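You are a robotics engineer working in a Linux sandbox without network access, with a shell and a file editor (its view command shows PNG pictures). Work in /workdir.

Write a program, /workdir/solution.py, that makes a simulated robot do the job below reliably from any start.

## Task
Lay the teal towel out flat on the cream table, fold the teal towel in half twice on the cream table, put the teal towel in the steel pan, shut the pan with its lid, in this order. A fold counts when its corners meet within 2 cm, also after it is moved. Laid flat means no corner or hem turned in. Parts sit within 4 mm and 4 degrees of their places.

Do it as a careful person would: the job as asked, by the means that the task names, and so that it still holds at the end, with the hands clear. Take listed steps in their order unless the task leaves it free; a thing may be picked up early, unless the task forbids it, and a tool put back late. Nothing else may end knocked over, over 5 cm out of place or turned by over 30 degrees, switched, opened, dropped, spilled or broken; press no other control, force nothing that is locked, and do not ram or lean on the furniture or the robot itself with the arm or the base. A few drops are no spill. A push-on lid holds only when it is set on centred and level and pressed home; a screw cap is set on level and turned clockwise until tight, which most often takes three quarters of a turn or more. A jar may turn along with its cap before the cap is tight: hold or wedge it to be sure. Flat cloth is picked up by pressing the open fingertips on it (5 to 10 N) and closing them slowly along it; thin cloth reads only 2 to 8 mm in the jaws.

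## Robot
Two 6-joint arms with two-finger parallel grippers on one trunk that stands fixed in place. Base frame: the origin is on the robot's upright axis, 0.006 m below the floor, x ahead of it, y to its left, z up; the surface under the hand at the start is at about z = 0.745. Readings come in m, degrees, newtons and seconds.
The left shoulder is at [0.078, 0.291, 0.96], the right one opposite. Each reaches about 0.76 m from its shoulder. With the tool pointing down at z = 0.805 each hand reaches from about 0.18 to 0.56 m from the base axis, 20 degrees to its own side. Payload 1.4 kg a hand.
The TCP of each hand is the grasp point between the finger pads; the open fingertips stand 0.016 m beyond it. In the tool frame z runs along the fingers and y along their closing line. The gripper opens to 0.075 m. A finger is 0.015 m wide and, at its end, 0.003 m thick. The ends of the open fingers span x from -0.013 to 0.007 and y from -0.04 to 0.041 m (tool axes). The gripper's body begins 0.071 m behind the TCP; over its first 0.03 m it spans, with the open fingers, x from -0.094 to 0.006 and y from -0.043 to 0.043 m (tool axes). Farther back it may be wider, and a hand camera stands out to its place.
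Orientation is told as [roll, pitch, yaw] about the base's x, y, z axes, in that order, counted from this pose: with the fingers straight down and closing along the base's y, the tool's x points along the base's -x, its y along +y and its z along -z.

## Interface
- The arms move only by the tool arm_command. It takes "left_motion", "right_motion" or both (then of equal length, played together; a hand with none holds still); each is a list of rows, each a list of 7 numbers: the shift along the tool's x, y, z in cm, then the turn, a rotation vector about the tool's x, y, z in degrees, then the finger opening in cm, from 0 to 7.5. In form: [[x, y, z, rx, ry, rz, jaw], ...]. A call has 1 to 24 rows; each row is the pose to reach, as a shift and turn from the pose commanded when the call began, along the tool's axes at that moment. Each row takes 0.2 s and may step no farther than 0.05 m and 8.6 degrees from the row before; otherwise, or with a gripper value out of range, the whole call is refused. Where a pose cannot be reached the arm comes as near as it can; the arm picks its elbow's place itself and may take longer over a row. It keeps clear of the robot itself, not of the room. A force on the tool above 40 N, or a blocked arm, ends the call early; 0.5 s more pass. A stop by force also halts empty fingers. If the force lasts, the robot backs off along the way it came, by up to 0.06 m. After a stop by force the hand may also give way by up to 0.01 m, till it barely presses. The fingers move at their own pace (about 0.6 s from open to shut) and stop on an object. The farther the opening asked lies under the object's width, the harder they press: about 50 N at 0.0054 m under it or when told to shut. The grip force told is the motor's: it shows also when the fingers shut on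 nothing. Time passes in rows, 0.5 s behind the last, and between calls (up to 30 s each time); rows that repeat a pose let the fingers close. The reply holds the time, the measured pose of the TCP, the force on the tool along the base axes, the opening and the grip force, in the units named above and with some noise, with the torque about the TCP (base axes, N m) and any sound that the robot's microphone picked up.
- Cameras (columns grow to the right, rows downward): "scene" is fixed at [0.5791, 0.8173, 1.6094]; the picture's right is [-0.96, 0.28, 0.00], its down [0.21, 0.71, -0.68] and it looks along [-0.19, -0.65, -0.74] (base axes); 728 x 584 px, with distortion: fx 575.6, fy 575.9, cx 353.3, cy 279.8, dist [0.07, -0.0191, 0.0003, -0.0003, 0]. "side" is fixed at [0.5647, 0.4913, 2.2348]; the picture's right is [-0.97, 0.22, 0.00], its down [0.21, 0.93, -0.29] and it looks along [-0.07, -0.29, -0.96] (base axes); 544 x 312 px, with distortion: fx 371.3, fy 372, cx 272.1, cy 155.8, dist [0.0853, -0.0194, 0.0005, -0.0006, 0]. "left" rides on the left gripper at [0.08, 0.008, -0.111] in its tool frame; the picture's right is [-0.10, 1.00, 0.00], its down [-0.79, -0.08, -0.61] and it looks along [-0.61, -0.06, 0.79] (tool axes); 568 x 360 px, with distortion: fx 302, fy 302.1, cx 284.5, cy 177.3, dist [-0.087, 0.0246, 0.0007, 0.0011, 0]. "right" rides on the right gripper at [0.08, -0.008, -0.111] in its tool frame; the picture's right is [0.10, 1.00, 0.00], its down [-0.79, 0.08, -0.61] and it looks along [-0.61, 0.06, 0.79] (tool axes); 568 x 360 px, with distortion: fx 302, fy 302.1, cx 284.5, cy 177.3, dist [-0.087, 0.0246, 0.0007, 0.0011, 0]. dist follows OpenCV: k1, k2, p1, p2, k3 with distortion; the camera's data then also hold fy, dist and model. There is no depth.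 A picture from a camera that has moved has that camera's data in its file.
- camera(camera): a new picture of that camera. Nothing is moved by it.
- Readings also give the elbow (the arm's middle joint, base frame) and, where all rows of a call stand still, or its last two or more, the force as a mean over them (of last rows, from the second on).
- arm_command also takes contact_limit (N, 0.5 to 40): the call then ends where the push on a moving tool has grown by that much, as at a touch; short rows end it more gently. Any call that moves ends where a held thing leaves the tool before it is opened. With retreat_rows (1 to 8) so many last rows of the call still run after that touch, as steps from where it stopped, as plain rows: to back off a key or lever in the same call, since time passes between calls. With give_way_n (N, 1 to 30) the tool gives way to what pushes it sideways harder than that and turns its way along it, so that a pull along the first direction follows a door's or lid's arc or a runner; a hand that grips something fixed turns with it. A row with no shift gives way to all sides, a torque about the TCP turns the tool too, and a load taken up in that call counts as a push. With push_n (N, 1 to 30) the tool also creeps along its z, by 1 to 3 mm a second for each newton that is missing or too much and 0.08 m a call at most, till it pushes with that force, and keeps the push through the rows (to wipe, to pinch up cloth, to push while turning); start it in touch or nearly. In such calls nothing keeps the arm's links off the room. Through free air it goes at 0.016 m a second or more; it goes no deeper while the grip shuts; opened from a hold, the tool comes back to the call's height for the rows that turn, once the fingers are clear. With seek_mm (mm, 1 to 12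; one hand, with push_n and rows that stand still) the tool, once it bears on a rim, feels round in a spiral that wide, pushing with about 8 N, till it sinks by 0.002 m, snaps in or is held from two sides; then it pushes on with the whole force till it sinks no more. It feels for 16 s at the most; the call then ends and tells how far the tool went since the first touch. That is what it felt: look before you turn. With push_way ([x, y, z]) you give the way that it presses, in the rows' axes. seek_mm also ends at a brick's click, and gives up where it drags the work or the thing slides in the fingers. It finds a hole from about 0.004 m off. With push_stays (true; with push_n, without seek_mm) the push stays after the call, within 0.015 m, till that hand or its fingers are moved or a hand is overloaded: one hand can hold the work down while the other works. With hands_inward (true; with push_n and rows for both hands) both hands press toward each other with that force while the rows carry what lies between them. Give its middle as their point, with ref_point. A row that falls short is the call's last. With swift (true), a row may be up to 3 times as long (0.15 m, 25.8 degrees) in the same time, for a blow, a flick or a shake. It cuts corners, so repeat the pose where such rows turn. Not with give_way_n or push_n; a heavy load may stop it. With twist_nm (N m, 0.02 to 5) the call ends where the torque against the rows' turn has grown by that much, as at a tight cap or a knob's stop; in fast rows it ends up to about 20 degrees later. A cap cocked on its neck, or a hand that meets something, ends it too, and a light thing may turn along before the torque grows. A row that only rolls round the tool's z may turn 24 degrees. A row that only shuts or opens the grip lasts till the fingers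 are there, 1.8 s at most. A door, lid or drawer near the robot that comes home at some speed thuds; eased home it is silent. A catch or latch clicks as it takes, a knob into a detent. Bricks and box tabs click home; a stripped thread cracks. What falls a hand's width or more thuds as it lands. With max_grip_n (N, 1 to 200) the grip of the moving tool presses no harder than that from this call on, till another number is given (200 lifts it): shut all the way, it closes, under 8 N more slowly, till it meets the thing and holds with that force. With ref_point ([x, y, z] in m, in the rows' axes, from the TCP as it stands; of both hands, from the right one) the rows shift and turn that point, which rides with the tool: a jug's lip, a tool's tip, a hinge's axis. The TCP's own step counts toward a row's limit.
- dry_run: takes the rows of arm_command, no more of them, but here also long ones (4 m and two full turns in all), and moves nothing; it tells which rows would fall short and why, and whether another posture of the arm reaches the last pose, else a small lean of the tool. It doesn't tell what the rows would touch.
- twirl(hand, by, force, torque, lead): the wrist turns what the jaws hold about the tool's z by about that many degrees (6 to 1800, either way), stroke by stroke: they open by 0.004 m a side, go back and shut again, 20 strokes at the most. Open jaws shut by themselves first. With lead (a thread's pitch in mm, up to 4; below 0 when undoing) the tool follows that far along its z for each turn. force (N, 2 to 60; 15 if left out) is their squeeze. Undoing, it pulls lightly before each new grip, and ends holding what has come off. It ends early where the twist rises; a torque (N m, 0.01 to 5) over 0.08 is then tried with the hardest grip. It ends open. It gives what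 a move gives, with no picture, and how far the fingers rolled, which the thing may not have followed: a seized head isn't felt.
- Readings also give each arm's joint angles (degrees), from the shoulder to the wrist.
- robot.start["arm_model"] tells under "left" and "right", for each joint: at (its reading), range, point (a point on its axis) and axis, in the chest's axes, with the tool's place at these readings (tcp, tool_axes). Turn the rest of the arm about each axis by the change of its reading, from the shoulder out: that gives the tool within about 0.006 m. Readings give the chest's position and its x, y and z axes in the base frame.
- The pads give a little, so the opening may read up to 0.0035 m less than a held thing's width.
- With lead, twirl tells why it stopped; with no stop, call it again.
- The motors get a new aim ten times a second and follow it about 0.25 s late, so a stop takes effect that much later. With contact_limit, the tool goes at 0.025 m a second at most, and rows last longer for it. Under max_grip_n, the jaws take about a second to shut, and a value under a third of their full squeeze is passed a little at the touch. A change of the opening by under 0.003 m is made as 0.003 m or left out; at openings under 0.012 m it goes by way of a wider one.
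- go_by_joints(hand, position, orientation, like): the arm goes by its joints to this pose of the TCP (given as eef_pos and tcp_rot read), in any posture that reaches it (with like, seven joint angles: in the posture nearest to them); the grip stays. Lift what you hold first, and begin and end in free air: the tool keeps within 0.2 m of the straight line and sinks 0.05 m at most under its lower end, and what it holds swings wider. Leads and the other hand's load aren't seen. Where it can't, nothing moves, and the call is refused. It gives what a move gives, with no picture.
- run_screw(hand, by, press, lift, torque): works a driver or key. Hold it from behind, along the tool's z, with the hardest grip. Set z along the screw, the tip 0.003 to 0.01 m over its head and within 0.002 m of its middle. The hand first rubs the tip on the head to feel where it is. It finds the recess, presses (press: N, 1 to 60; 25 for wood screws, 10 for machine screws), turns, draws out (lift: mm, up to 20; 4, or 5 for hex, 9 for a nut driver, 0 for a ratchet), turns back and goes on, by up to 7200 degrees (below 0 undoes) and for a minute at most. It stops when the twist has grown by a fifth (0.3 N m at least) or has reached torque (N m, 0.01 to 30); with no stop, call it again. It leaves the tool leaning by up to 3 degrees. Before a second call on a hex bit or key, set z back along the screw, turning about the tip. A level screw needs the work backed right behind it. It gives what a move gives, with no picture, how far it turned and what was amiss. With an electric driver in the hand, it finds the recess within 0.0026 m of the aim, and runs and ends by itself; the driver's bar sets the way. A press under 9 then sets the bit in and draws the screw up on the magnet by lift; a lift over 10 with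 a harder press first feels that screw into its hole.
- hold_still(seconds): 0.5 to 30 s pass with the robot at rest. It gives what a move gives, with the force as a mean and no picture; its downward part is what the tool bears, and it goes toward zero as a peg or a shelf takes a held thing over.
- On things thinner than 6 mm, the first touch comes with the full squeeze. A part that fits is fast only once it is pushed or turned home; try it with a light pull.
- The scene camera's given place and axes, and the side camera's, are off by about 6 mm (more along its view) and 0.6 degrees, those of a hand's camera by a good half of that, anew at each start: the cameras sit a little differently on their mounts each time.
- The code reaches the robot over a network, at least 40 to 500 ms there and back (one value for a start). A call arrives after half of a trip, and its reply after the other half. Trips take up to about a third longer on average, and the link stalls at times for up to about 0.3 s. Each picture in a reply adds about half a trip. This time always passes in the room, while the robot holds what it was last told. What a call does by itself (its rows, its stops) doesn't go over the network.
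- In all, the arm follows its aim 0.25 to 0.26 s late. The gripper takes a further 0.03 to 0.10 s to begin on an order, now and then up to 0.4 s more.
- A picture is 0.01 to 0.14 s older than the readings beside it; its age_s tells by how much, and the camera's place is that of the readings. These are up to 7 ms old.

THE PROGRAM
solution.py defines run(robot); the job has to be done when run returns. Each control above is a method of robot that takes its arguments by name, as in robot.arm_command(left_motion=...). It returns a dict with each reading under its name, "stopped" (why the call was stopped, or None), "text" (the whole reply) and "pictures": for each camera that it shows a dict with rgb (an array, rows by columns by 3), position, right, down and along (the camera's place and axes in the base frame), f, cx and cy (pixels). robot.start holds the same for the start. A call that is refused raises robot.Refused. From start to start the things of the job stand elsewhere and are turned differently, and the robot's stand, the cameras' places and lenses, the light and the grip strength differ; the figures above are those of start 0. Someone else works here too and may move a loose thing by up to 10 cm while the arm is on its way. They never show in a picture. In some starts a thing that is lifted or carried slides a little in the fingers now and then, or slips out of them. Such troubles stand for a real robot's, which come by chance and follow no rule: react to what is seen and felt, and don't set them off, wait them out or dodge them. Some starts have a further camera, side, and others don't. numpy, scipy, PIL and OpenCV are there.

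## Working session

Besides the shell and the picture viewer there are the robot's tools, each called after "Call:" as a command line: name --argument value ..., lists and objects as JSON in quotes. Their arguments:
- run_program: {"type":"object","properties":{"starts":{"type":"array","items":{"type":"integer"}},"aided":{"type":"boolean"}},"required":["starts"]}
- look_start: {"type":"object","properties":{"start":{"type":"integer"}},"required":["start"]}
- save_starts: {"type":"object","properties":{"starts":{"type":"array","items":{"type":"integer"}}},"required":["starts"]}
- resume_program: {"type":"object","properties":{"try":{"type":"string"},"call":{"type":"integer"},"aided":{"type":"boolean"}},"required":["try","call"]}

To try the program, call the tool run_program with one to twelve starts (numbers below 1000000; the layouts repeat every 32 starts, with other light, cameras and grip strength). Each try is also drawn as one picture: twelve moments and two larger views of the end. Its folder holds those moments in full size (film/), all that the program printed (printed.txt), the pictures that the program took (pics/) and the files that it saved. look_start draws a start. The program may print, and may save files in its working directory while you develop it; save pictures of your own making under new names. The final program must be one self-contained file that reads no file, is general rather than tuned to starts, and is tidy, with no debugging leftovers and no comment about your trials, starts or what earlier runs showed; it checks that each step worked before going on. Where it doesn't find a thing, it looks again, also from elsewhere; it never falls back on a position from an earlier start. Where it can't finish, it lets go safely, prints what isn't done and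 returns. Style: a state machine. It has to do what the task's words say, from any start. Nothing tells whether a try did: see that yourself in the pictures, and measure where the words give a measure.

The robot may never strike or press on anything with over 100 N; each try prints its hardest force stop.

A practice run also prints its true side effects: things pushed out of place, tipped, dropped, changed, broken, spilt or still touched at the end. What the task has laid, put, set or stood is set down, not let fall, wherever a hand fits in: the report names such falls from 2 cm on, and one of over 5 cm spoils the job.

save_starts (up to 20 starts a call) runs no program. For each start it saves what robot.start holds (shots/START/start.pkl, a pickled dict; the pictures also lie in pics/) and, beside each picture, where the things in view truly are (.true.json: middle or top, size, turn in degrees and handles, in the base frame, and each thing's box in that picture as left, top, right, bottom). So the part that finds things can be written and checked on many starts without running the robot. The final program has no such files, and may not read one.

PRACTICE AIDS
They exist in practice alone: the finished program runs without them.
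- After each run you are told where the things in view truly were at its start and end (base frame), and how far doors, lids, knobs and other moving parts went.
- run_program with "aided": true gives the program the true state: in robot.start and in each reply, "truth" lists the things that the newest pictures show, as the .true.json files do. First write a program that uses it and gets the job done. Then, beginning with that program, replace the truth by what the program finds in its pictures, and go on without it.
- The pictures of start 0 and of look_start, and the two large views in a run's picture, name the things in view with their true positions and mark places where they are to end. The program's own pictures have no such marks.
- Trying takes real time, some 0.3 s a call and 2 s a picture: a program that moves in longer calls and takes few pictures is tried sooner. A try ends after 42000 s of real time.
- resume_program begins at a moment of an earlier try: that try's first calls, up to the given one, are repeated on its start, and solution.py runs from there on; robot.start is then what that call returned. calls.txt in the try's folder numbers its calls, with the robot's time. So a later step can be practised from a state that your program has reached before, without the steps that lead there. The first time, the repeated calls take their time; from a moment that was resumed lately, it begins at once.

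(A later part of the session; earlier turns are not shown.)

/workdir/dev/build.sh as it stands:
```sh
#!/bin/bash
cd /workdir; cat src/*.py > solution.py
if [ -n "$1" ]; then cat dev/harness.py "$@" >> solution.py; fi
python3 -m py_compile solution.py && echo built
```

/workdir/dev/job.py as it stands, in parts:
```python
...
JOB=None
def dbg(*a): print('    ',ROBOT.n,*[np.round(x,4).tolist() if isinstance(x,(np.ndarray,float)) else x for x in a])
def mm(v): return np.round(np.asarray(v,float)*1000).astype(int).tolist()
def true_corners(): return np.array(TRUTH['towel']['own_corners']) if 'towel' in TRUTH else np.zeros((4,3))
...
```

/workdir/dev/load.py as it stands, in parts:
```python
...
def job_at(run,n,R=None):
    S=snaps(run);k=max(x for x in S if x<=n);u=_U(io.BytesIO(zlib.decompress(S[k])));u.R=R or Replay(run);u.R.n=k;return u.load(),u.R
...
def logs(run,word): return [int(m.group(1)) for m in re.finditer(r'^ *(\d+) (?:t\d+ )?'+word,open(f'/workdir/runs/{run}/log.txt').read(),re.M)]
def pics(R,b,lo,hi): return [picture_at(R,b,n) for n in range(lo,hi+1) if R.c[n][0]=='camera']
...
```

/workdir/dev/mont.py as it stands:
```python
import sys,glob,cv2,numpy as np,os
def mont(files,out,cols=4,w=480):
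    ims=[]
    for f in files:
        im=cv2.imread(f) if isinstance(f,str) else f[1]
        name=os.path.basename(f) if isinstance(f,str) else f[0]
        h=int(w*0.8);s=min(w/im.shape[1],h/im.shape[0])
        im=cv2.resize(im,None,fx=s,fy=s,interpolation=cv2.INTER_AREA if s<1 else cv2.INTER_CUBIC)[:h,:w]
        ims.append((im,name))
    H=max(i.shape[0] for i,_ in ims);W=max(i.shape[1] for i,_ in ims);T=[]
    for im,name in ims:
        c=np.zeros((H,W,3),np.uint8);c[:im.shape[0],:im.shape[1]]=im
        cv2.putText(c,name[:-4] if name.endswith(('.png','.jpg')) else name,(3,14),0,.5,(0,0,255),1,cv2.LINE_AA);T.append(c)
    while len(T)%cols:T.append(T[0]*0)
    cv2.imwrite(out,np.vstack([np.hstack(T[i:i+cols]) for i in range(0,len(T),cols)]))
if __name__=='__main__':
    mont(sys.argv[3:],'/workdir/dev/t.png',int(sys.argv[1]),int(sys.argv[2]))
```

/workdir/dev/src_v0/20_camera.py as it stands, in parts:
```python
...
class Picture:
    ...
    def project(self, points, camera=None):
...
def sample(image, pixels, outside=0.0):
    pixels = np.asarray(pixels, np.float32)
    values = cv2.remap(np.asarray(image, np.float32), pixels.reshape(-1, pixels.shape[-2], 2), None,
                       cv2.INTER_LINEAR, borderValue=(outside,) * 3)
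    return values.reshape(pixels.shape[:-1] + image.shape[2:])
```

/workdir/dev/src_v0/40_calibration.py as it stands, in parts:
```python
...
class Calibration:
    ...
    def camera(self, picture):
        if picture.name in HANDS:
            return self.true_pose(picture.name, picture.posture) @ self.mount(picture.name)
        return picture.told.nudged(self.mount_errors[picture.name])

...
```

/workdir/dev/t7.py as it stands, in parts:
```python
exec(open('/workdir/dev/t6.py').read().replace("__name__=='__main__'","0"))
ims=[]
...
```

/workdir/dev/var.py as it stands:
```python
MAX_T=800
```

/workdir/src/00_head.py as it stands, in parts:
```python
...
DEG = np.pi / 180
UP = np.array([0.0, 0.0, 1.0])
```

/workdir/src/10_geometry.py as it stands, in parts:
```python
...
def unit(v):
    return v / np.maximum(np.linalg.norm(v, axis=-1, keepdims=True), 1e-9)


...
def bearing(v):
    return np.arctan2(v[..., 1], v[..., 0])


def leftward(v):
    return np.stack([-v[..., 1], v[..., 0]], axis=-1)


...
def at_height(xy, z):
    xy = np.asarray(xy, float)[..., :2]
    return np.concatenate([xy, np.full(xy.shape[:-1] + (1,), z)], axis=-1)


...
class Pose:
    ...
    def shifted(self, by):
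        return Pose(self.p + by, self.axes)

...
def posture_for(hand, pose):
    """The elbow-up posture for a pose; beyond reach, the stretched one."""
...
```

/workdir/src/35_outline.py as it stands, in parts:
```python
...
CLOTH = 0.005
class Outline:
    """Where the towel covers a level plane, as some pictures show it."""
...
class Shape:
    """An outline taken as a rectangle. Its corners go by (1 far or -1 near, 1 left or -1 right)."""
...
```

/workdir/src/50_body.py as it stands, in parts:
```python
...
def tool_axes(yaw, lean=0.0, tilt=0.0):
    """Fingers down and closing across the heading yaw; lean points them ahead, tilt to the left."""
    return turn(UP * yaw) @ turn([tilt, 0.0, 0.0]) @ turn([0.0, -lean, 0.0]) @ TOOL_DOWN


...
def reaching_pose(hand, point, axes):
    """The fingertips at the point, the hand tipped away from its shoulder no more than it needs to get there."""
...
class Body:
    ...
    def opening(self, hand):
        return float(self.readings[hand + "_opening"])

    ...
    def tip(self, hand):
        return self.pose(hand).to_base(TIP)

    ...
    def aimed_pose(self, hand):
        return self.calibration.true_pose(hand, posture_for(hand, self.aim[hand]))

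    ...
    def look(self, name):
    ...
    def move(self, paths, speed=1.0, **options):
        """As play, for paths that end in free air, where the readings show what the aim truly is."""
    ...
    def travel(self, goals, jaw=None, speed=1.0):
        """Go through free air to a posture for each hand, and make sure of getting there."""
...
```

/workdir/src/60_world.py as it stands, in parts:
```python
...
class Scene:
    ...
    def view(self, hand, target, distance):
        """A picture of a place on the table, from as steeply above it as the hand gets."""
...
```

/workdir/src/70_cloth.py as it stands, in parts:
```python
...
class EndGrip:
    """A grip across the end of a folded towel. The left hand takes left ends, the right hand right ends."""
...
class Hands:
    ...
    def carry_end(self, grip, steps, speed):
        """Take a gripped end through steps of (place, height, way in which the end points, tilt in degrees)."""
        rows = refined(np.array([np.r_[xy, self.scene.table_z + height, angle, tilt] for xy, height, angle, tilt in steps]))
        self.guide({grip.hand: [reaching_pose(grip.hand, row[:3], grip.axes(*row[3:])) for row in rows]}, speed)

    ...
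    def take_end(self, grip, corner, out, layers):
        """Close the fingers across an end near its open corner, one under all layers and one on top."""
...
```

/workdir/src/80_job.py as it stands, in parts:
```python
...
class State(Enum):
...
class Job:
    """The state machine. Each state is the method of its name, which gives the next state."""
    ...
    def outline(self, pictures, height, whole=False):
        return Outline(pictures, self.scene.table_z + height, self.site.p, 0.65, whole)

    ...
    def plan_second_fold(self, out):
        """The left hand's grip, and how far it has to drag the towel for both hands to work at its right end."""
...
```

```bash
cd /workdir; cat dev/job.py dev/harness.py dev/load.py dev/brief.py dev/log.sh dev/show.py dev/ed.py dev/snap.sh; python dev/brief.py 036
```

```text
# ======== job harness
import io as _io
JOB=None
def dbg(*a): print('    ',ROBOT.n,*[np.round(x,4).tolist() if isinstance(x,(np.ndarray,float)) else x for x in a])
def mm(v): return np.round(np.asarray(v,float)*1000).astype(int).tolist()
def true_corners(): return np.array(TRUTH['towel']['own_corners']) if 'towel' in TRUTH else np.zeros((4,3))
def truth_line():
    if 'towel' not in TRUTH: return ''
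    c=true_corners()-UP*JOB.scene.table_z;d=length(c[:,None,:2]-c[None,:,:2])
    if d.max()<.08: JOB.z4=c[:,2];k=np.argsort(c[:,2]);return f"GAP {d.max()*1000:.0f} {mm(c[k]-np.r_[c[:,:2].mean(0),0])} at {mm(c[:,:2].mean(0))}"
    if max(d[1,2],d[0,3])<.06: return f"gaps {mm((c[1]-c[2])*np.sign(c[1,2]-c[2,2]))} {mm((c[0]-c[3])*np.sign(c[0,2]-c[3,2]))} at {mm(c[[1,0]])}"
    return f"open {TRUTH['towel']['lies_open']} {mm(c)}"
def err(name,place):
    if name not in TRUTH: return f"{name} {mm(place.p)} {place.yaw/DEG:.1f}"
    T=TRUTH[name];c=np.array(T.get('centre') or T['top']);h={'lid':.02,'pan':.03,'table':0}[name]
    return f"{name} err {mm(place.to_base([0,0,h])-c)} {wrap(place.yaw/DEG-T['yaw']-90*(name=='table'),180):.1f}"
def dbg_lid(tag,place,share,guess): dbg(tag,err('lid',place),f"tilt {np.arccos(min(1,place.axes[2,2]))/DEG:.1f}/{TRUTH.get('lid',{}).get('tilt')} share {share:.2f} z {mm(place.p[2]-JOB.scene.table_z)} guess",err('lid',guess))
def dbg_shape(s): dbg('shape',mm(s.centre),f'yaw {s.yaw/DEG:.0f} area {s.outline.area:.3f}','size',mm(s.size),'w',mm(s.widths),'l',mm(s.lengths),'ang',[round(a/DEG) for a in s.angles.values()],'rag',mm(s.raggedness),'|',truth_line())
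def dbg_end(tag,angle):
    if 'towel' not in TRUTH: return dbg(tag,JOB.body.opening('right'))
    ROBOT.camera(camera='right');c=true_corners()-UP*JOB.scene.table_z
    if tag=='up': JOB.order=np.argsort(JOB.z4)
    c=c[getattr(JOB,'order',np.arange(4))];w=heading(angle);d=c[:,:2]-c[:,:2].mean(0)
    dbg(tag,f"o{JOB.body.opening('right')*1000:.1f} GAP {length(d[:,None]-d).max()*1000:.0f}",mm(np.c_[d@leftward(w),-d@w,c[:,2]]))
def dbg_final():
    if 'lid' in TRUTH: L,P=TRUTH['lid'],TRUTH['pan'];dbg('LID',mm(np.array(L['centre'])-P['centre']),wrap(L['yaw']-P['yaw'],180),'tilt',L['tilt'],truth_line())
class _P(_pk.Pickler):
    def persistent_id(s,o):
        if o is ROBOT: return 'ROBOT'
        if isinstance(o,type) and globals().get(o.__name__) is o and o.__module__==Job.__module__: return o.__name__
class _U(_pk.Unpickler):
    def persistent_load(s,k): return globals()[k]
def snapshot(job):
    import zlib
    for p in job.body.lenses.values(): p.rgb=p.hidden=None
    f=_io.BytesIO();o=job.shape and job.shape.outline
    if o: keep=o.grid,o.mask;o.grid=o.mask=None
    _P(f).dump(job)
    if o: o.grid,o.mask=keep
    with open('snaps.pkl','ab') as g: _pk.dump((ROBOT.n,zlib.compress(f.getvalue())),g)
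def _wrap(name):
    fn=getattr(Job,name)
    def go(self):
        if name in globals().get('STOP_AT',()) or ROBOT.t>globals().get('MAX_T',1500): print(ROBOT.n,'stop at',name);snapshot(self);return State.DONE
        snapshot(self);print(ROBOT.n,f't{ROBOT.t:.0f}',name.upper(),[round(self.body.opening(h)*1000,1) for h in HANDS if self.body.jaw[h]<.002] or '')
        try: nxt=fn(self)
        except StepFailed as e:
            print('   FAILED at',ROBOT.n,' < '.join(f'{f.name}:{f.lineno}' for f in _tb.extract_tb(e.__traceback__)[:0:-1]));raise
        if name=='calibrate': dbg(*[err(n,p) for n,p in self.scene.places.items()],err('table',self.scene.table))
        if name=='clear_site': dbg('site',mm(self.site.p[:2]),round(self.site.yaw/DEG),'lid gap',mm(outside(self.site,TOWEL_HALF,border(self.scene.places['lid'].p,self.scene.places['lid'].yaw,OUTER_HALF)).min()))
        if name in('grab','take_tail','take_flap','take_hem') and 'towel' in TRUTH:
            ROBOT.camera(camera='scene');dbg('held',*[(h[0],int(length(true_corners()-self.body.tip(h)).argmin()),mm(length(true_corners()-self.body.tip(h)).min())) for h in HANDS if self.hands.holds(h)])
        return nxt
    setattr(Job,name,go)
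_loc=Scene.locate
def _locate(self,name,pictures):
    old=self.places[name];ok=_loc(self,name,pictures);share=refine_place(pictures,name,self.places[name],(2,))[1];moved=length(old.p-self.places[name].p)
    if not ok or share<.7 or moved>.008 or pictures[0].name!='scene': dbg('locate',pictures[0].name,ok,f'{share:.2f} moved',mm(moved),err(name,self.places[name]))
    return ok
Scene.locate=_locate
@logged
def run(robot):
    global JOB
    for s in State:
        if hasattr(Job,s.name.lower()): _wrap(s.name.lower())
    if 'SNAP' in globals():
        import zlib
        JOB=_U(_io.BytesIO(zlib.decompress(SNAP))).load();JOB.body.wait(.5)
        if 'tweak' in globals(): tweak(JOB)
    else: JOB=Job(robot)
    JOB.run()


# ======== development harness (not part of the final program)
import pickle as _pk, sys as _sys, time as _time, traceback as _tb
np.set_printoptions(precision=3, suppress=True, linewidth=220)
TRUTH = {}
class Logged:
    def __init__(s, robot):
        s.r = robot; s.start = robot.start; s.Refused = robot.Refused; s.n = 0; s.t = 0
        s.f = open('calls.pkl', 'wb'); s.keep('start', {}, robot.start)
    def keep(s, name, kw, r):
        for x in r.get('truth') or []: TRUTH[x['name'].split()[-1]] = x
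        s.t = r.get('t', s.t)
        c = dict(r); c['pictures'] = {k: dict(v, rgb=cv2.imencode('.png', v['rgb'])[1]) for k, v in r.get('pictures', {}).items()}
        _pk.dump((name, kw, c), s.f); s.f.flush()
        if r.get('stopped') and 'as was asked' not in r['stopped'] and not ('push_n' in kw and 'left the tool' in r['stopped']): print('   STOP', s.n, r['stopped'].split(';')[0][11:100])
        for k in r:
            if any(w in k for w in ('sound', 'short', 'heard', 'note')): print('   NOTE', s.n, k, r[k])
    def __getattr__(s, name):
        def call(**kw):
            s.n += 1; r = getattr(s.r, name)(**kw); s.keep(name, kw, r); return r
        return call
def logged(fn):
    def go(robot):
        global ROBOT
        out = _sys.stdout; _sys.stdout = open('log.txt', 'w', buffering=1); t0 = _time.time()
        try:
            ROBOT = Logged(robot); fn(ROBOT)
        except Exception:
            _tb.print_exc(file=_sys.stdout); out.write(_tb.format_exc()[-300:])
        finally:
            print('real', round(_time.time() - t0), 'cpu', round(_time.process_time())); _sys.stdout = out
    return go
import glob,pickle,json,sys,time
sys.path.insert(0,'/workdir/dev')
from mont import mont
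for f in sorted(glob.glob('/workdir/src/*.py')): exec(compile(open(f).read(),f,'exec'))
np.set_printoptions(precision=3,suppress=True,linewidth=200)
SHOTS=sorted(int(f.split('/')[-1]) for f in glob.glob('/workdir/shots/*'))
def shot(s):
    d=pickle.load(open(f'/workdir/shots/{s}/start.pkl','rb'))
    t=json.load(open(f'/workdir/shots/{s}/pics/000_scene.true.json'))['things']
    return d,{x['name'].split()[-1]:x for x in t}
def rpose(d,h): return Pose(np.array(d[h+'_eef_pos']),Rotation.from_euler('xyz',d[h+'_tcp_rot'],degrees=True).as_matrix()@TOOL_DOWN)
def calls(run):
    out=[]
    with open(f'/workdir/runs/{run}/calls.pkl','rb') as f:
        while True:
            try: out.append(pickle.load(f))
            except EOFError: return out
def decode(r):
    r=dict(r);r['pictures']={k:dict(v,rgb=cv2.imdecode(v['rgb'],1)) for k,v in r['pictures'].items()};return r
class Replay:
    class Refused(Exception):pass
    def __init__(s,run):
        s.c=calls(run);s.n=0;s.truth={};s.start=s.get(0)
    def get(s,n):
        r=decode(s.c[n][2])
        for x in r.get('truth') or []: s.truth[x['name'].split()[-1]]=x
        return r
    def __getattr__(s,name):
        def call(**kw):
            s.n+=1;assert s.c[s.n][0]==name,(s.n,name);return s.get(s.n)
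        return call
def picture_at(R,b,n):
    k=n
    while 'left_eef_pos' not in R.c[k][2]:k-=1
    b.readings=R.c[k][2];R.n=n-1;p=b.look(R.c[n][1]['camera']);p.n=n;p.readings=b.readings;return p
import io,zlib,os,re
def snaps(run):
    out={}
    with open(f'/workdir/runs/{run}/snaps.pkl','rb') as f:
        while True:
            try:n,b=pickle.load(f);out[n]=b
            except EOFError:return out
class _U(pickle.Unpickler):
    def persistent_load(s,k): return s.R if k=='ROBOT' else globals()[k]
def job_at(run,n,R=None):
    S=snaps(run);k=max(x for x in S if x<=n);u=_U(io.BytesIO(zlib.decompress(S[k])));u.R=R or Replay(run);u.R.n=k;return u.load(),u.R
def runs(k): return [os.path.basename(d) for d in sorted(glob.glob(f'/workdir/runs/{k}_*'))]
def logs(run,word): return [int(m.group(1)) for m in re.finditer(r'^ *(\d+) (?:t\d+ )?'+word,open(f'/workdir/runs/{run}/log.txt').read(),re.M)]
def pics(R,b,lo,hi): return [picture_at(R,b,n) for n in range(lo,hi+1) if R.c[n][0]=='camera']
dbg=dbg_lid=dbg_shape=dbg_end=lambda *a:None
import sys,glob,re
AB=dict(CALIBRATE='cal',CLEAR_SITE='cs',INSPECT='I',GRAB='G',TAKE_TAIL='t',HAND_OVER='h',STRETCH='S',TAKE_FLAP='flap',TAKE_HEM='hem',LAY_OUT='L',SMOOTH='sm',FOLD_ONCE='F1',FOLD_AGAIN='F2',RECOVER='')
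for f in sorted(glob.glob(f'/workdir/runs/{sys.argv[1]}_*/log.txt'),key=lambda f:int(f.split('start')[1].split('/')[0])):
    o=[]
    for l in open(f):
        m=re.match(r'(\d+) t(\d+) ([A-Z_]+)',l)
        if m:o.append(AB.get(m[3],m[3].lower())+('@'+m[1] if m[3] in('FOLD_ONCE','FOLD_AGAIN','STOW','SHUT_PAN','LAY_OUT') else ''))
        elif ' shape ' in l:
            t=l.split('| ')[1].strip();o[-1]+='('+(t.split()[1] if t.startswith(('open','GAP')) else t.split(' at')[0][5:].replace(' ','') if t else l.split('area ')[1].split()[0])+')'
        elif ' span ' in l:o[-1]+=l.split()[-1][1:4]
        elif 'FAILED' in l:o.append('!'+l.split()[2]+':'+l.split()[3].split(':')[0])
        elif ' laid ' in l and 'GAP' in l:o[-1]+='('+l.split()[4]+')'
        elif ' LID ' in l:o.append(re.sub(r' \[\[.*','',l.split('LID')[1].strip()))
        elif 'Error' in l:o.append(l.strip())
    print(f.split('start')[1].split('/')[0]+':',*[x for x in o if x])
#!/bin/bash
# compact log: log.sh RUN START [filter-out regex]
cd /workdir; echo "== $1 $2"; grep -Ev "${3:-^$}" runs/$1_start$2/log.txt | uniq | sed -E 's/, /,/g; s/^ +([0-9]+) /\x01\1 /; s/^ +/\x01/' | tr '\n' '\r' | sed 's/\r\x01/ ; /g' | tr '\r' '\n' | uniq | cut -c1-${4:-330}
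exec(open('/workdir/dev/load.py').read())
# usage: show.py cols w run:from-to[:cam] ...
ims=[]
for a in sys.argv[3:]:
    a=a.split(':');C=calls(a[0].replace('_','_start'))
    for part in a[1].split(','):
        lo,hi=(part.split('-')*2)[:2]
        for n in range(int(lo),min(int(hi)+1,len(C))):
            for k,v in C[n][2]['pictures'].items():
                if len(a)>2 and k[0] not in a[2]:continue
                im=cv2.imdecode(v['rgb'],1)[...,::-1]
                if k=='scene' and len(a)>2 and 'z' in a[2]:
                    p=Picture(k,dict(v,rgb=im[...,::-1]));lab,m=ndimage.label(p.towel)
                    if m:
                        r,c=np.nonzero(lab==np.bincount(lab.ravel())[1:].argmax()+1);w=max(130,np.ptp(c)//2+15,int(np.ptp(r)*.63)+15);h=int(w*.8)
                        im=np.pad(im,((300,300),(300,300),(0,0)));y=(r.min()+r.max())//2+300;x=(c.min()+c.max())//2+300;im=im[y-h:y+h,x-w:x+w]
                if k!='scene' and len(a)>2 and 'c' in a[2]:im=im[10:270,122:447]
                ims.append((f'{a[0]} {n}',np.ascontiguousarray(im)))
mont(ims,'/workdir/dev/t.png',int(sys.argv[1]),int(sys.argv[2]))
import glob
def F(k): return glob.glob(f'/workdir/src/{k}_*.py')[0] if isinstance(k,int) or k=='00' else '/workdir/'+k
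def sub(f,a,b,n=1):
    f=F(f);s=open(f).read();assert a in s,(f,a);open(f,'w').write(s.replace(a,b,n))
def put(f,head,new):
    """replace the def/class that starts with head by new"""
    f=F(f);L=open(f).read().split('\n');k=[i for i,l in enumerate(L) if l.lstrip().startswith(head)];assert len(k)==1,(head,k);i=k[0];ind=len(L[i])-len(L[i].lstrip());j=i+1
    while j<len(L) and (not L[j].strip() or len(L[j])-len(L[j].lstrip())>ind): j+=1
    while not L[j-1].strip(): j-=1
    open(f,'w').write('\n'.join(L[:i]+new.strip('\n').split('\n')+L[j:]) if new else '\n'.join(L[:i-1]+L[j:]))
def add(f,new): open(F(f),'a').write(new)
#!/bin/bash
# snap.sh RUN CALL : embed the job's state at that call
python3 - "$@" <<'P' > /workdir/dev/snap.py
import sys,pickle
f=open('/workdir/runs/%s/snaps.pkl'%sys.argv[1].replace('_','_start'),'rb');got=None
while True:
    try:n,b=pickle.load(f)
    except EOFError:break
    if n==int(sys.argv[2]):got=b
assert got
print('SNAP=',repr(got))
P
0: cal cs cs I(0.26) G t h t S.50 flap !143:sink cs I(0.59) G t S.38 h t S.37 h t S.51 flap !275:grip_pose cs I(0.59) G t S.51 flap L@357.28 I(0.45) G t h t
5: cal cs cs I(0.26) G t h t S.44 h t S.42 h t S.53 flap L@224.38 I(1.0) sm I(1.0) hem L@269 !270:guide cs I([54,10,4][-26,-41,9]) G !289:sink cs I([54,10,4][-26,-41,9]) G t h t S.44 h t S.51 flap
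7: cal cs cs I(0.29) G t h t S.39 h t S.49 flap L@174.36 I(0.9) sm !194:travel cs I(0.9) sm !210:travel cs I(0.9) sm !226:travel cs I(0.9) sm I(0.92) hem L@279.38 I(1.0) F1@296 I([10,-2,8][8,0,6]) G t S.51 flap L@397.37 I(1.0) F1@414 I([8,0,5][9,2,5]) G t
10: cal cs cs I(0.25) G t h t S.48 flap !158:travel cs I(0.58) G t S.52 flap !222:corner cs I(0.59) G t !259:guide cs I(0.26) G t !302:travel cs I(0.32) G t h t !363:sink cs I(0.41) G t !402:travel cs I(0.38) G t !443:travel cs I(0.32) G t !483:travel
12: cal cs cs I(0.28) G t h t S.48 flap L@145.33 I(0.9) sm I(0.97) hem L@187.37 I(1.0) hem L@222.37 I(0.99) sm I(1.0) F1@248 I([5,0,14][-8,6,1]) G t S.51 flap !367:corner cs I(0.59) G t S.52 flap L@447.39 I(0.99) sm I(1.0) hem L@495.39 I(1.0) sm
13: cal cs cs I(0.26) G t h t S.39 h t S.38 h t S.31 h t !198:__init__ cs I(0.21) G !216:grip_pose cs I(0.21) G !233:grip_pose cs I(0.21) G !250:grip_pose cs I(0.21) G !267:grip_pose cs I(0.21) G !284:grip_pose cs I(0.21) G !301:grip_pose cs I(0.21) G !318:grip_pose cs I(0.21) G !335:grip_pose cs I(0.21) G !352:grip_pose cs I(0.21) G !369:grip_pose cs I(0.21) G !386:grip_pose cs I(0.21) G !403:grip_pose cs I(0.21) G !420:grip_pose
17: cal cs cs I(0.26) G t h t S.49 flap L@148.38 I(1.0) sm I(1.0) F1@176 I([4,1,6][5,-2,11]) G t S.51 flap !264:corner cs I(0.59) G !283:sink !285:reaching_pose !287:reaching_pose !289:reaching_pose !291:reaching_pose !293:reaching_pose !295:reaching_pose !297:reaching_pose !299:reaching_pose !301:reaching_pose !303:reaching_pose !305:reaching_pose !307:reaching_pose !309:reaching_pose !311:reaching_pose !313:reaching_pose !315:reaching_pose !317:reaching_pose !319:reaching_pose !321:reaching_pose !323:reaching_pose !325:reaching_pose !327:reaching_pose !329:reaching_pose !330:reaching_pose !331:reaching_pose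 !332:reaching_pose !333:reaching_pose !334:reaching_pose !335:reaching_pose
20: cal cs cs I(0.26) G t h t S.52 flap L@150.38 I(1.0) F1@166 I([6,5,2][3,0,7]) G t S.49 flap L@268.39 I(0.97) sm I(1.0) hem L@317.39 I(1.0) sm I(1.0) F1@344 I([12,0,2][4,-1,8]) G t
23: cal cs cs I(0.26) G t !85:corner cs I(0.23) G t h t S.43 h t S.43 h t S.44 h t S.52 flap L@296.37 I(0.52) G t h t S.47 flap L@400 !401:guide cs I(0.14) G t !470:pinch_tip
24: cal cs cs I(0.27) G t h t S.50 flap L@149.36 I(0.89) sm I(0.99) hem L@193.38 I(1.0) sm I(1.0) F1@219 I([10,-1,6][8,-2,3]) G t S.51 flap L@324.38 I(1.0) F1@341 I([7,1,7][9,-5,1]) F2@377 I(39) stow@405(41)
27: cal cs cs I(0.29) G t h t S.48 flap L@153.38 I(0.99) sm I(1.0) hem L@203.39 I(0.94) sm I(0.93) hem L@253.38 I(0.94) sm I(0.93) hem L@303.38 I(0.93) sm I(0.93) hem L@353.39 I(0.94) sm I(0.94) hem L@403.39 I(1.0) sm I(1.0) hem L@454.38 I(0.94) sm I(0.93)
31: cal cs cs I(0.27) G t h t S.51 flap L@147.38 I(1.0) sm I(1.0) F1@173 I([9,3,4][6,2,6]) G t h t S.51 flap L@301.37 I(1.0) F1@317 I([11,3,3][7,-1,6]) G t h t
```

```bash
cd /workdir; for s in 5 7 12 17 20 24 27 31; do echo "== $s"; grep ' shape ' runs/036_start$s/log.txt | grep -Ev 'open 0\.[0-6]' | sed -E 's/, /,/g; s/ \[\[.*//; s/ at .*//' | cut -c1-190; done
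```

```text
== 5
     240 shape [415,30] yaw -2 area 0.126 size [303,449] w [264,293] l [442,420] ang [137,90,97,108] rag 25 | open 1.0
     250 shape [433,31] yaw -1 area 0.127 size [299,451] w [267,294] l [446,427] ang [139,76,98,105] rag 68 | open 1.0
     283 shape [564,-102] yaw 6 area 0.017 size [127,222] w [120,87] l [167,179] ang [106,108,95,46] rag 27 | gaps [54,10,4] [-26,-41,9] at
     301 shape [564,-103] yaw 7 area 0.017 size [126,222] w [120,86] l [167,179] ang [107,107,94,60] rag 27 | gaps [54,10,4] [-26,-41,9] at
== 7
     190 shape [424,9] yaw 0 area 0.116 size [300,442] w [276,293] l [439,377] ang [129,104,98,98] rag 16 | open 0.9
     206 shape [424,9] yaw 0 area 0.116 size [300,442] w [276,293] l [439,376] ang [132,103,98,95] rag 17 | open 0.9
     222 shape [424,9] yaw 0 area 0.116 size [300,442] w [276,293] l [439,376] ang [133,103,97,96] rag 17 | open 0.9
     238 shape [424,10] yaw 0 area 0.116 size [299,442] w [276,293] l [439,375] ang [132,103,97,96] rag 17 | open 0.9
     248 shape [441,9] yaw 2 area 0.117 size [299,447] w [274,292] l [442,385] ang [121,102,91,96] rag 19 | open 0.92
     296 shape [418,4] yaw 1 area 0.131 size [302,449] w [289,292] l [443,440] ang [107,108,97,99] rag 9 | open 1.0
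     332 shape [344,-3] yaw -0 area 0.067 size [157,454] w [135,149] l [442,438] ang [105,126,92,100] rag 10 | gaps [10,-2,8] [8,0,6] at
     414 shape [417,2] yaw 2 area 0.129 size [302,447] w [290,290] l [442,438] ang [101,101,102,97] rag 9 | open 1.0
     450 shape [342,-6] yaw 1 area 0.067 size [157,462] w [141,146] l [445,438] ang [107,124,91,97] rag 11 | gaps [8,0,5] [9,2,5] at
== 12
     158 shape [421,103] yaw -4 area 0.116 size [317,435] w [289,287] l [359,431] ang [105,105,93,112] rag 38 | open 0.9
     168 shape [433,95] yaw -3 area 0.125 size [297,450] w [291,288] l [418,417] ang [104,105,111,129] rag 19 | open 0.97
     203 shape [430,117] yaw -1 area 0.129 size [304,448] w [290,289] l [442,433] ang [102,91,108,115] rag 12 | open 1.0
     238 shape [431,108] yaw -3 area 0.128 size [305,445] w [286,288] l [439,429] ang [99,91,105,126] rag 15 | open 0.99
     248 shape [416,113] yaw -2 area 0.129 size [306,447] w [290,291] l [440,434] ang [103,98,107,103] rag 12 | open 1.0
     285 shape [344,109] yaw 0 area 0.065 size [155,450] w [135,139] l [440,437] ang [115,110,115,112] rag 61 | gaps [5,0,14] [-8,6,1] at
     465 shape [426,111] yaw 0 area 0.129 size [303,444] w [290,286] l [438,439] ang [98,103,107,111] rag 12 | open 0.99
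     475 shape [448,110] yaw 1 area 0.131 size [300,448] w [293,288] l [438,440] ang [97,104,116,110] rag 6 | open 1.0
     513 shape [429,112] yaw 0 area 0.129 size [302,444] w [292,284] l [439,433] ang [103,100,111,118] rag 12 | open 1.0
== 17
     166 shape [423,123] yaw -1 area 0.129 size [301,449] w [288,294] l [440,435] ang [98,93,102,99] rag 7 | open 1.0
     176 shape [443,121] yaw 1 area 0.130 size [298,456] w [289,294] l [447,442] ang [100,91,95,100] rag 6 | open 1.0
     214 shape [343,120] yaw -0 area 0.065 size [151,453] w [136,145] l [434,436] ang [105,124,99,101] rag 10 | gaps [4,1,6] [5,-2,11] at
== 20
     166 shape [420,199] yaw -1 area 0.130 size [303,450] w [289,296] l [441,435] ang [99,102,108,104] rag 7 | open 1.0
     205 shape [350,191] yaw 2 area 0.066 size [154,453] w [145,141] l [446,436] ang [102,99,112,113] rag 8 | gaps [6,5,2] [3,0,7] at
     285 shape [403,186] yaw -5 area 0.125 size [294,452] w [287,262] l [438,413] ang [96,93,103,136] rag 24 | open 0.97
     295 shape [419,190] yaw -5 area 0.128 size [301,450] w [288,271] l [442,423] ang [97,101,104,132] rag 16 | open 1.0
     334 shape [425,193] yaw -1 area 0.129 size [300,450] w [288,292] l [439,436] ang [101,97,105,105] rag 6 | open 1.0
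     344 shape [450,190] yaw 1 area 0.131 size [300,456] w [290,293] l [442,444] ang [95,101,109,108] rag 8 | open 1.0
     385 shape [349,194] yaw 0 area 0.063 size [146,452] w [117,120] l [447,443] ang [103,109,116,110] rag 19 | gaps [12,0,2] [4,-1,8] at
== 24
     164 shape [417,-12] yaw -2 area 0.116 size [297,441] w [239,291] l [436,385] ang [152,91,104,97] rag 31 | open 0.89
     174 shape [428,-9] yaw 0 area 0.128 size [298,449] w [267,294] l [441,432] ang [133,98,101,100] rag 24 | open 0.99
     209 shape [423,-2] yaw -1 area 0.130 size [304,447] w [288,294] l [442,439] ang [105,99,101,97] rag 10 | open 1.0
     219 shape [441,-1] yaw 0 area 0.132 size [298,450] w [293,291] l [445,443] ang [105,102,99,103] rag 5 | open 1.0
     256 shape [344,-6] yaw -0 area 0.067 size [157,457] w [143,148] l [441,439] ang [104,117,93,96] rag 17 | gaps [10,-1,6] [8,-2,3] at
     341 shape [427,-6] yaw -0 area 0.130 size [303,450] w [292,293] l [446,436] ang [104,101,99,98] rag 9 | open 1.0
     377 shape [345,-9] yaw -1 area 0.067 size [156,460] w [147,146] l [453,435] ang [109,109,93,98] rag 15 | gaps [7,1,7] [9,-5,1] at
     405 shape [342,176] yaw 0 area 0.033 size [148,232] w [142,145] l [213,226] ang [101,110,103,101] rag 7 | GAP 39
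== 27
     171 shape [468,69] yaw -3 area 0.126 size [303,448] w [287,294] l [442,437] ang [87,95,91,98] rag 11 | open 0.99
     181 shape [491,72] yaw -2 area 0.129 size [298,453] w [285,293] l [451,442] ang [101,101,89,103] rag 69 | open 1.0
     221 shape [466,78] yaw -5 area 0.119 size [281,446] w [267,274] l [442,434] ang [91,95,96,103] rag 6 | open 0.94
     231 shape [492,74] yaw -4 area 0.118 size [276,455] w [264,271] l [445,449] ang [91,94,100,92] rag 60 | open 0.93
     271 shape [464,77] yaw -5 area 0.119 size [280,447] w [267,269] l [442,436] ang [91,92,105,107] rag 7 | open 0.94
     281 shape [489,71] yaw -4 area 0.119 size [276,456] w [267,270] l [447,450] ang [89,92,97,90] rag 64 | open 0.93
     321 shape [465,79] yaw -4 area 0.118 size [280,446] w [269,273] l [441,432] ang [93,89,97,108] rag 7 | open 0.93
     331 shape [491,74] yaw -4 area 0.119 size [276,457] w [268,272] l [445,449] ang [86,87,100,93] rag 64 | open 0.93
     371 shape [460,71] yaw -5 area 0.119 size [283,451] w [269,271] l [442,438] ang [90,101,96,110] rag 10 | open 0.94
     381 shape [485,69] yaw -5 area 0.119 size [278,455] w [265,273] l [451,449] ang [91,97,96,89] rag 67 | open 0.94
     421 shape [473,76] yaw -5 area 0.128 size [301,451] w [284,293] l [443,436] ang [93,96,102,97] rag 8 | open 1.0
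     431 shape [497,72] yaw -4 area 0.129 size [297,454] w [285,293] l [450,443] ang [99,92,99,95] rag 69 | open 1.0
     471 shape [463,75] yaw -5 area 0.119 size [281,448] w [271,270] l [443,435] ang [87,87,100,110] rag 9 | open 0.94
     481 shape [487,71] yaw -4 area 0.118 size [276,454] w [265,273] l [450,448] ang [93,98,92,87] rag 66 | open 0.93
== 31
     163 shape [431,62] yaw 1 area 0.128 size [306,444] w [285,292] l [439,442] ang [97,97,107,97] rag 14 | open 1.0
     173 shape [450,61] yaw 3 area 0.132 size [300,454] w [292,293] l [446,443] ang [100,104,99,100] rag 5 | open 1.0
     212 shape [351,58] yaw 1 area 0.066 size [155,459] w [139,148] l [449,441] ang [105,103,86,99] rag 61 | gaps [9,3,4] [6,2,6] at
     317 shape [430,60] yaw 1 area 0.129 size [299,451] w [288,293] l [441,439] ang [103,96,95,103] rag 7 | open 1.0
     354 shape [351,59] yaw 0 area 0.066 size [157,458] w [136,150] l [442,440] ang [101,126,91,106] rag 65 | gaps [11,3,3] [7,-1,6] at
```

```bash
cd /workdir; cat > dev/t12.py <<'E'
exec(open('/workdir/dev/load.py').read())
# t12.py cols w run_start:endcall ... : ortho views of an inspection
def inspection(run,end,R=None):
    lo=max(n for n in logs(run,'INSPECT') if n<end)
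    job,R=job_at(run,lo,R);P=pics(R,job.body,lo+1,end);return job,R,P
def ortho(p,z,c,half=(.2,.27),cell=.001):
    X,Y=np.meshgrid(np.arange(half[0],-half[0],-cell),np.arange(half[1],-half[1],-cell),indexing='ij')
    g=np.stack([X+c[0],Y+c[1]],-1);px=p.project(at_height(g,z));im=sample(p.rgb,px)
    return np.ascontiguousarray(im.clip(0,255).astype(np.uint8)),lambda q:np.round(np.stack([half[1]-(np.asarray(q)[...,1]-c[1]),half[0]-(np.asarray(q)[...,0]-c[0])],-1)/cell).astype(int)
if __name__=='__main__':
  ims=[]
  for a in sys.argv[3:]:
    run,end=a.split(':');run=run.replace('_','_start');job,R,P=inspection(run,int(end))
    z=job.scene.table_z+CLOTH/2*2**job.folds
    o=Outline(P,z,job.site.p,.65,True);s=Shape(o,job.site.yaw)
    for p in P[:3]:
        im,f=ortho(p,z,s.centre,(.12 if job.folds else .18,.26))
        for q in f(o.rim): cv2.circle(im,q.tolist(),0,(255,0,0),-1)
        for q in f(np.array(R.truth['towel']['own_corners'])) if 'towel' in R.truth else []: cv2.circle(im,q.tolist(),2,(255,255,0),-1)
        ims.append((f'{a} {p.name}',im[...,::-1].copy()))
  mont(ims,'/workdir/dev/t.png',int(sys.argv[1]),int(sys.argv[2]))
E
python dev/t12.py 3 520 036_7:332 036_12:285 036_20:385 036_31:354 036_24:377
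```

```text
(no output)
```

View /workdir/dev/t.png

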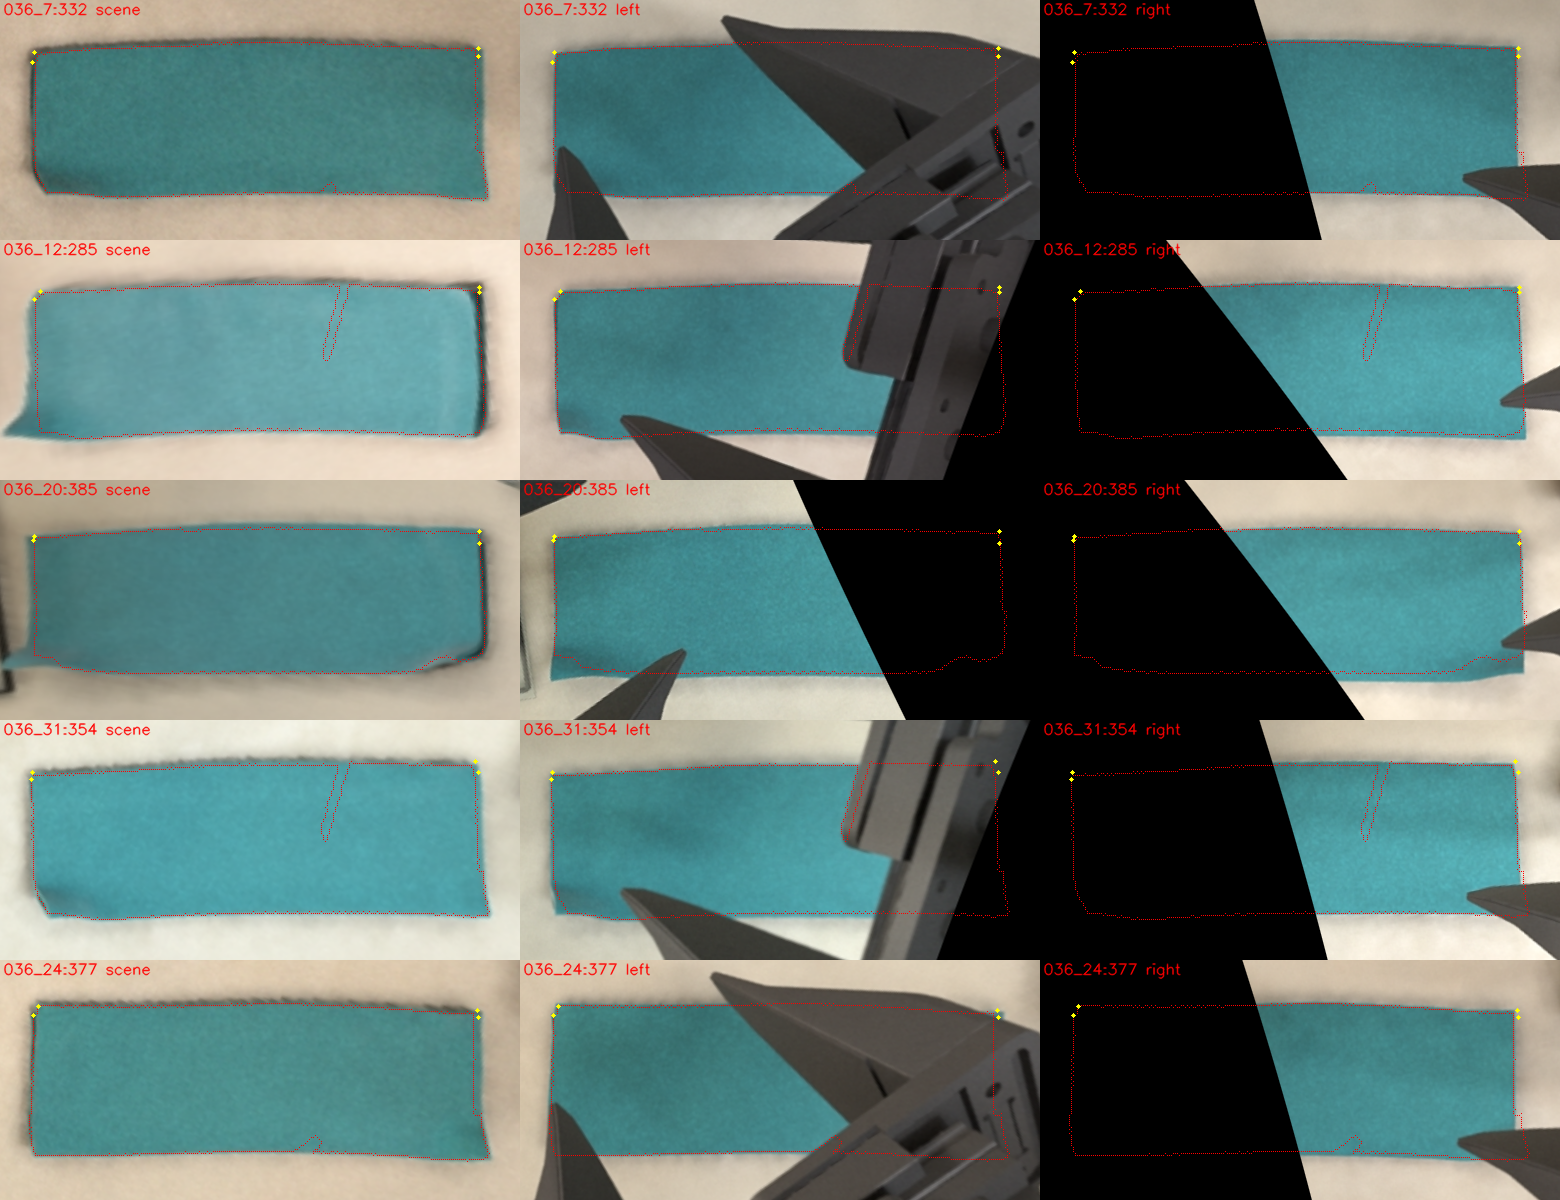

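```bash
cd /workdir; sed -n '/^341 /,$p' runs/036_start24/log.txt | sed -E 's/, /,/g' | cut -c1-330; python dev/show.py 4 390 036_24:378-425
```

```text
341 t634 FOLD_ONCE 
     352 miss left [127,125] true [123,124] w 295 spot 1 tip [3,5]
     363 miss right [128,126] true [124,124] w 300 spot 1 tip [5,-3]
371 t691 INSPECT 
     377 shape [345,-9] yaw -1 area 0.067 size [156,460] w [147,146] l [453,435] ang [109,109,93,98] rag 15 | gaps [7,1,7] [9,-5,1] at [[415,-226,10],[419,213,4]]
377 t705 FOLD_AGAIN 
     395 fold2 EndGrip(hand='left',lean=np.float64(0.0)) 0.29 depth 0.0315 aside 0.0406 target [0.4149,0.0683] [-0.0013,-0.0002] [[0.414,0.367,0.95],[0.416,0.06,0.742],[0.409,0.059,0.736],[0.401,0.375,0.945]]
399 t748 INSPECT 
     405 shape [342,176] yaw 0 area 0.033 size [148,232] w [142,145] l [213,226] ang [101,110,103,101] rag 7 | GAP 39 [[-3,-14,3],[4,-13,9],[6,1,24],[-6,25,26]] at [412,73]
405 t762 STOW 
     408 locate right True 0.80 moved 4 pan err [-2,-3,0] 0.1
     408 stow EndGrip(hand='right',lean=0.0) [0.466,-0.4366] 0.016 -184.883 15
     419 up o8.7 GAP 26 [[-6,-12,20],[5,-3,34],[5,1,41],[-3,14,37]]
     423 hang o7.5 GAP 34 [[-9,-14,285],[4,-6,298],[8,1,302],[-3,19,295]]
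     427 laid o40.3 GAP 41 [[-7,-14,7],[-2,-14,22],[6,3,28],[2,26,32]]
427 stop at check_pan
real 1698 cpu 21
```

View /workdir/dev/t.png

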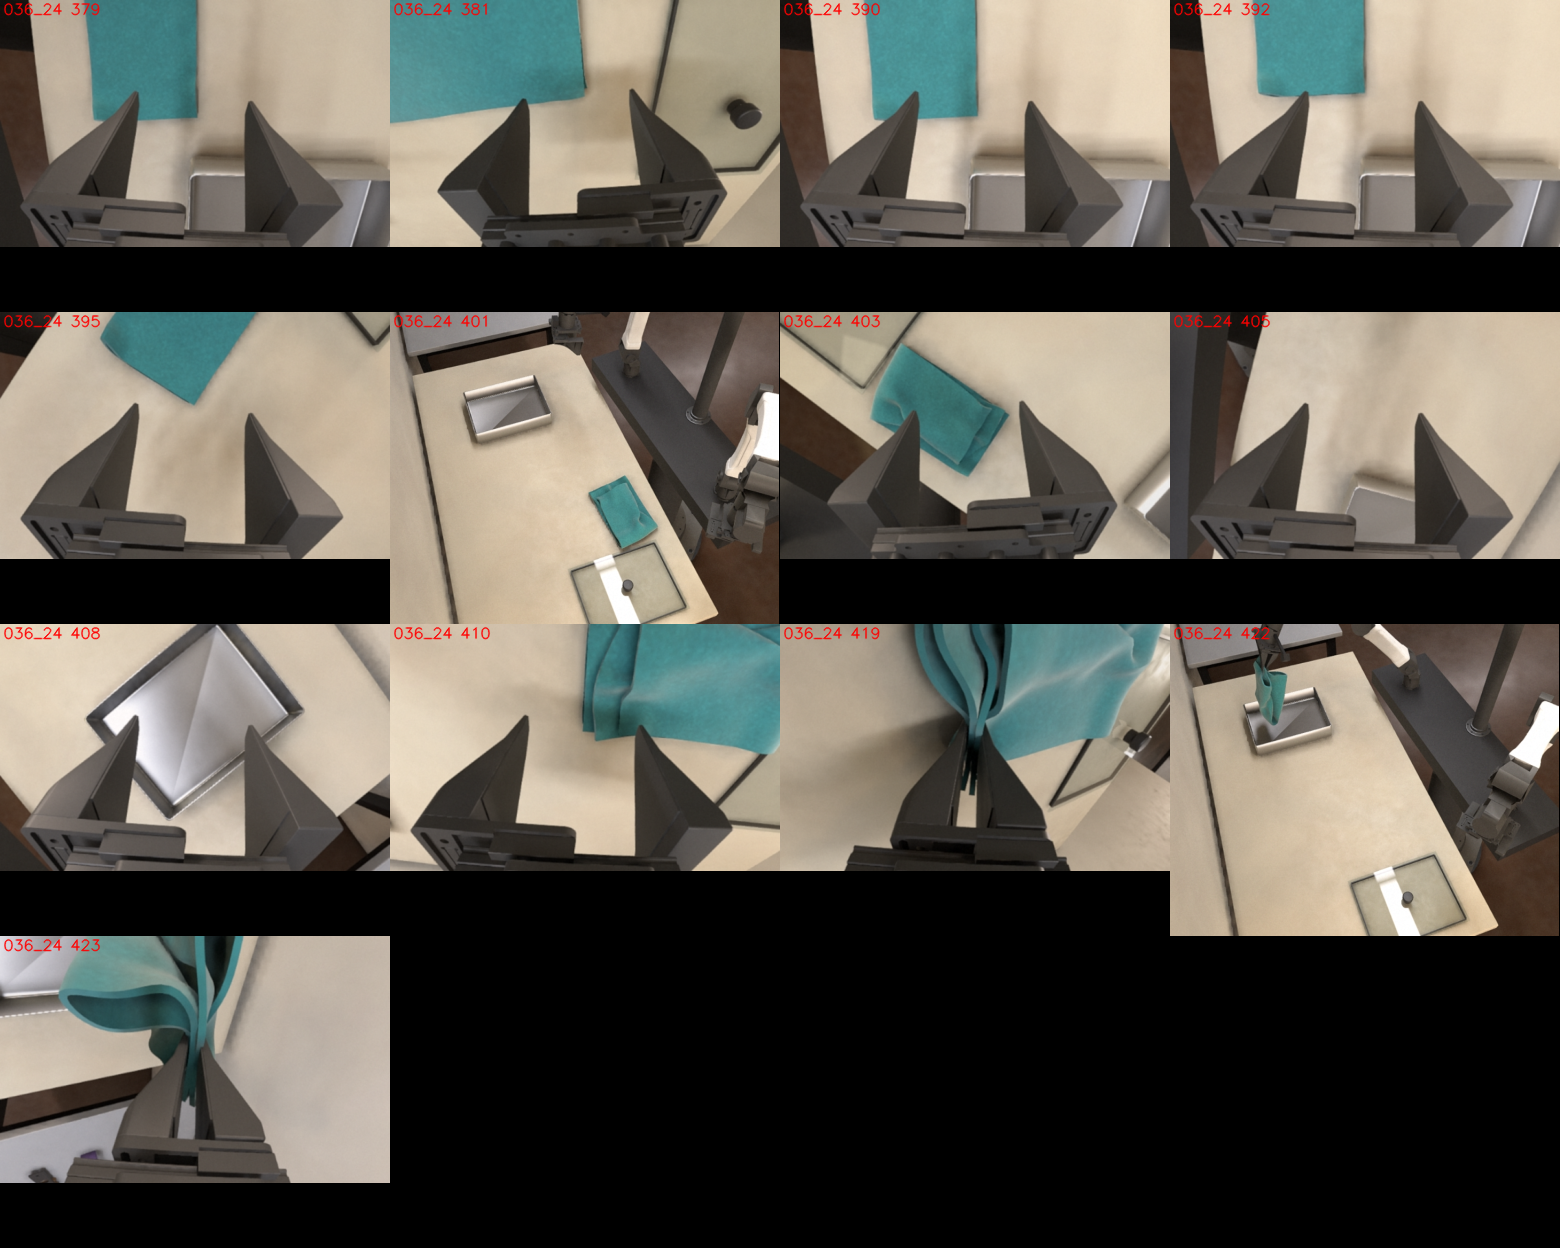

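```bash
cd /workdir; cat > dev/exp_g.py <<'E'

def trace(tag,out,cam='scene'):
    ROBOT.camera(camera=cam);c=true_corners()-UP*JOB.scene.table_z
    if not hasattr(JOB,'lay'):
        k=np.argsort(c[:,:2]@out);r=k[:2][np.argsort(c[k[:2],2])];l=k[2:][np.argsort(-c[k[2:],2])];JOB.lay=np.r_[r,l]
    c=c[JOB.lay];tip=JOB.body.tip('left')-UP*JOB.scene.table_z
    f=lambda d:mm([-d[:2]@leftward(out),-d[:2]@out,d[2]])
    o=at_height(c[0],0)
    dbg(tag,f"o{JOB.body.opening('left')*1000:.1f}",'L2',f(c[1]-o),'L3',f(c[2]-o),'L4-L3',f(c[3]-c[2]),'tip-L3',f(tip-c[2]),'L1',mm(c[0]))
def fold_again(self):
        body, hands, corners = self.body, self.hands, self.shape.corners
        out = unit(corners[1, 1] - corners[1, -1])
        inward, angle = leftward(out), bearing(out)
        EndGrip.TILT=V['tilt'];EndGrip.DEPTH=V['depth'];EndGrip.FROM_CORNER=V['fc']
        grip, drag = self.plan_second_fold(out)
        def right_corner(near):
            return self.outline([body.look("right")], 1.5 * CLOTH).corner(-out - inward, near, 0.1)
        self.scene.view("right", corners[1, -1] + 0.03 * out, 0.3)
        trace('start',out)
        corner, edge = hands.take_end(grip, corners[1, 1], out, 2)
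        trace('grip',out,'left')
        before = right_corner(corners[1, -1])
        start = body.tip("left")[:2]
        taut = (start + out * 0.04, 0.02, angle, grip.TILT)
        hands.carry_end(grip, [(start, 0.025, angle, grip.TILT), taut], 0.5)
        depth = (edge + right_corner(before) - before - body.tip("left")[:2]) @ out
        top = (corners[1, -1] + inward * grip.FROM_CORNER + out * (drag + 0.3), 0.21, angle, 0)
        hands.carry_end(grip, [taut, (0.7 * taut[0] + 0.3 * top[0], 0.11, angle, 15), top], 0.5)
        target = corners[1, -1] + out * drag
        target = self.outline([self.scene.view("right", target, 0.3)], 1.5 * CLOTH).corner(-out - inward, target, 0.12)
        dbg("fold2", grip, drag, "depth", depth, "aside", (start - corner) @ inward)
        trace('top',out,'left')
        eye=reaching_pose('right',at_height(target-0.17*out-0.03*inward,self.scene.table_z+.04),tool_axes(angle+10*DEG,70*DEG))
        body.travel({"right": posture_for('right',eye)})
        goal = target + inward * ((start - corner) @ inward) + out * np.clip(depth, 0.015, 0.05)
        rt=V['rt']
        steps=[top] + [(goal + out * way, height, angle, tilt) for way, height, tilt in ((0.12, 0.14, .4*rt), (0.04, 0.07, .8*rt), (0.005, 0.035, rt), (0, 0.02, rt))]
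        hands.carry_end(grip, steps[:3], 0.4);trace('down1',out,'right')
        hands.carry_end(grip, steps[2:], 0.4);trace('down2',out,'right');body.look('left')
        body.move({"left": [(body.aimed_pose("left").shifted(at_height(-0.02 * out, 0)), 0.045), (None, 0.045)]}, 0.25)
        trace('open',out,'right');body.look('left')
        steps=[(goal - out * way, height, angle, tilt) for way, height, tilt in ((0.02, 0.02, rt), (0.05, 0.024, -8), (0.05, 0.11, 0))]
        hands.carry_end(grip, steps[:2], 0.3);trace('wipe',out,'right')
        hands.carry_end(grip, steps[1:], 0.3);trace('end',out,'right');body.look('left')
        self.folds = 2
        return State.DONE
Job.fold_again=fold_again
def tweak(job): job.state=State.FOLD_AGAIN;job.folds=1
E
echo "MAX_T=3000;V=dict(tilt=28,depth=.032,fc=.048,rt=-20)" > dev/var.py; dev/snap.sh 036_31 212; dev/build.sh dev/var.py dev/snap.py dev/job.py dev/exp_g.py
```

```text
built
```

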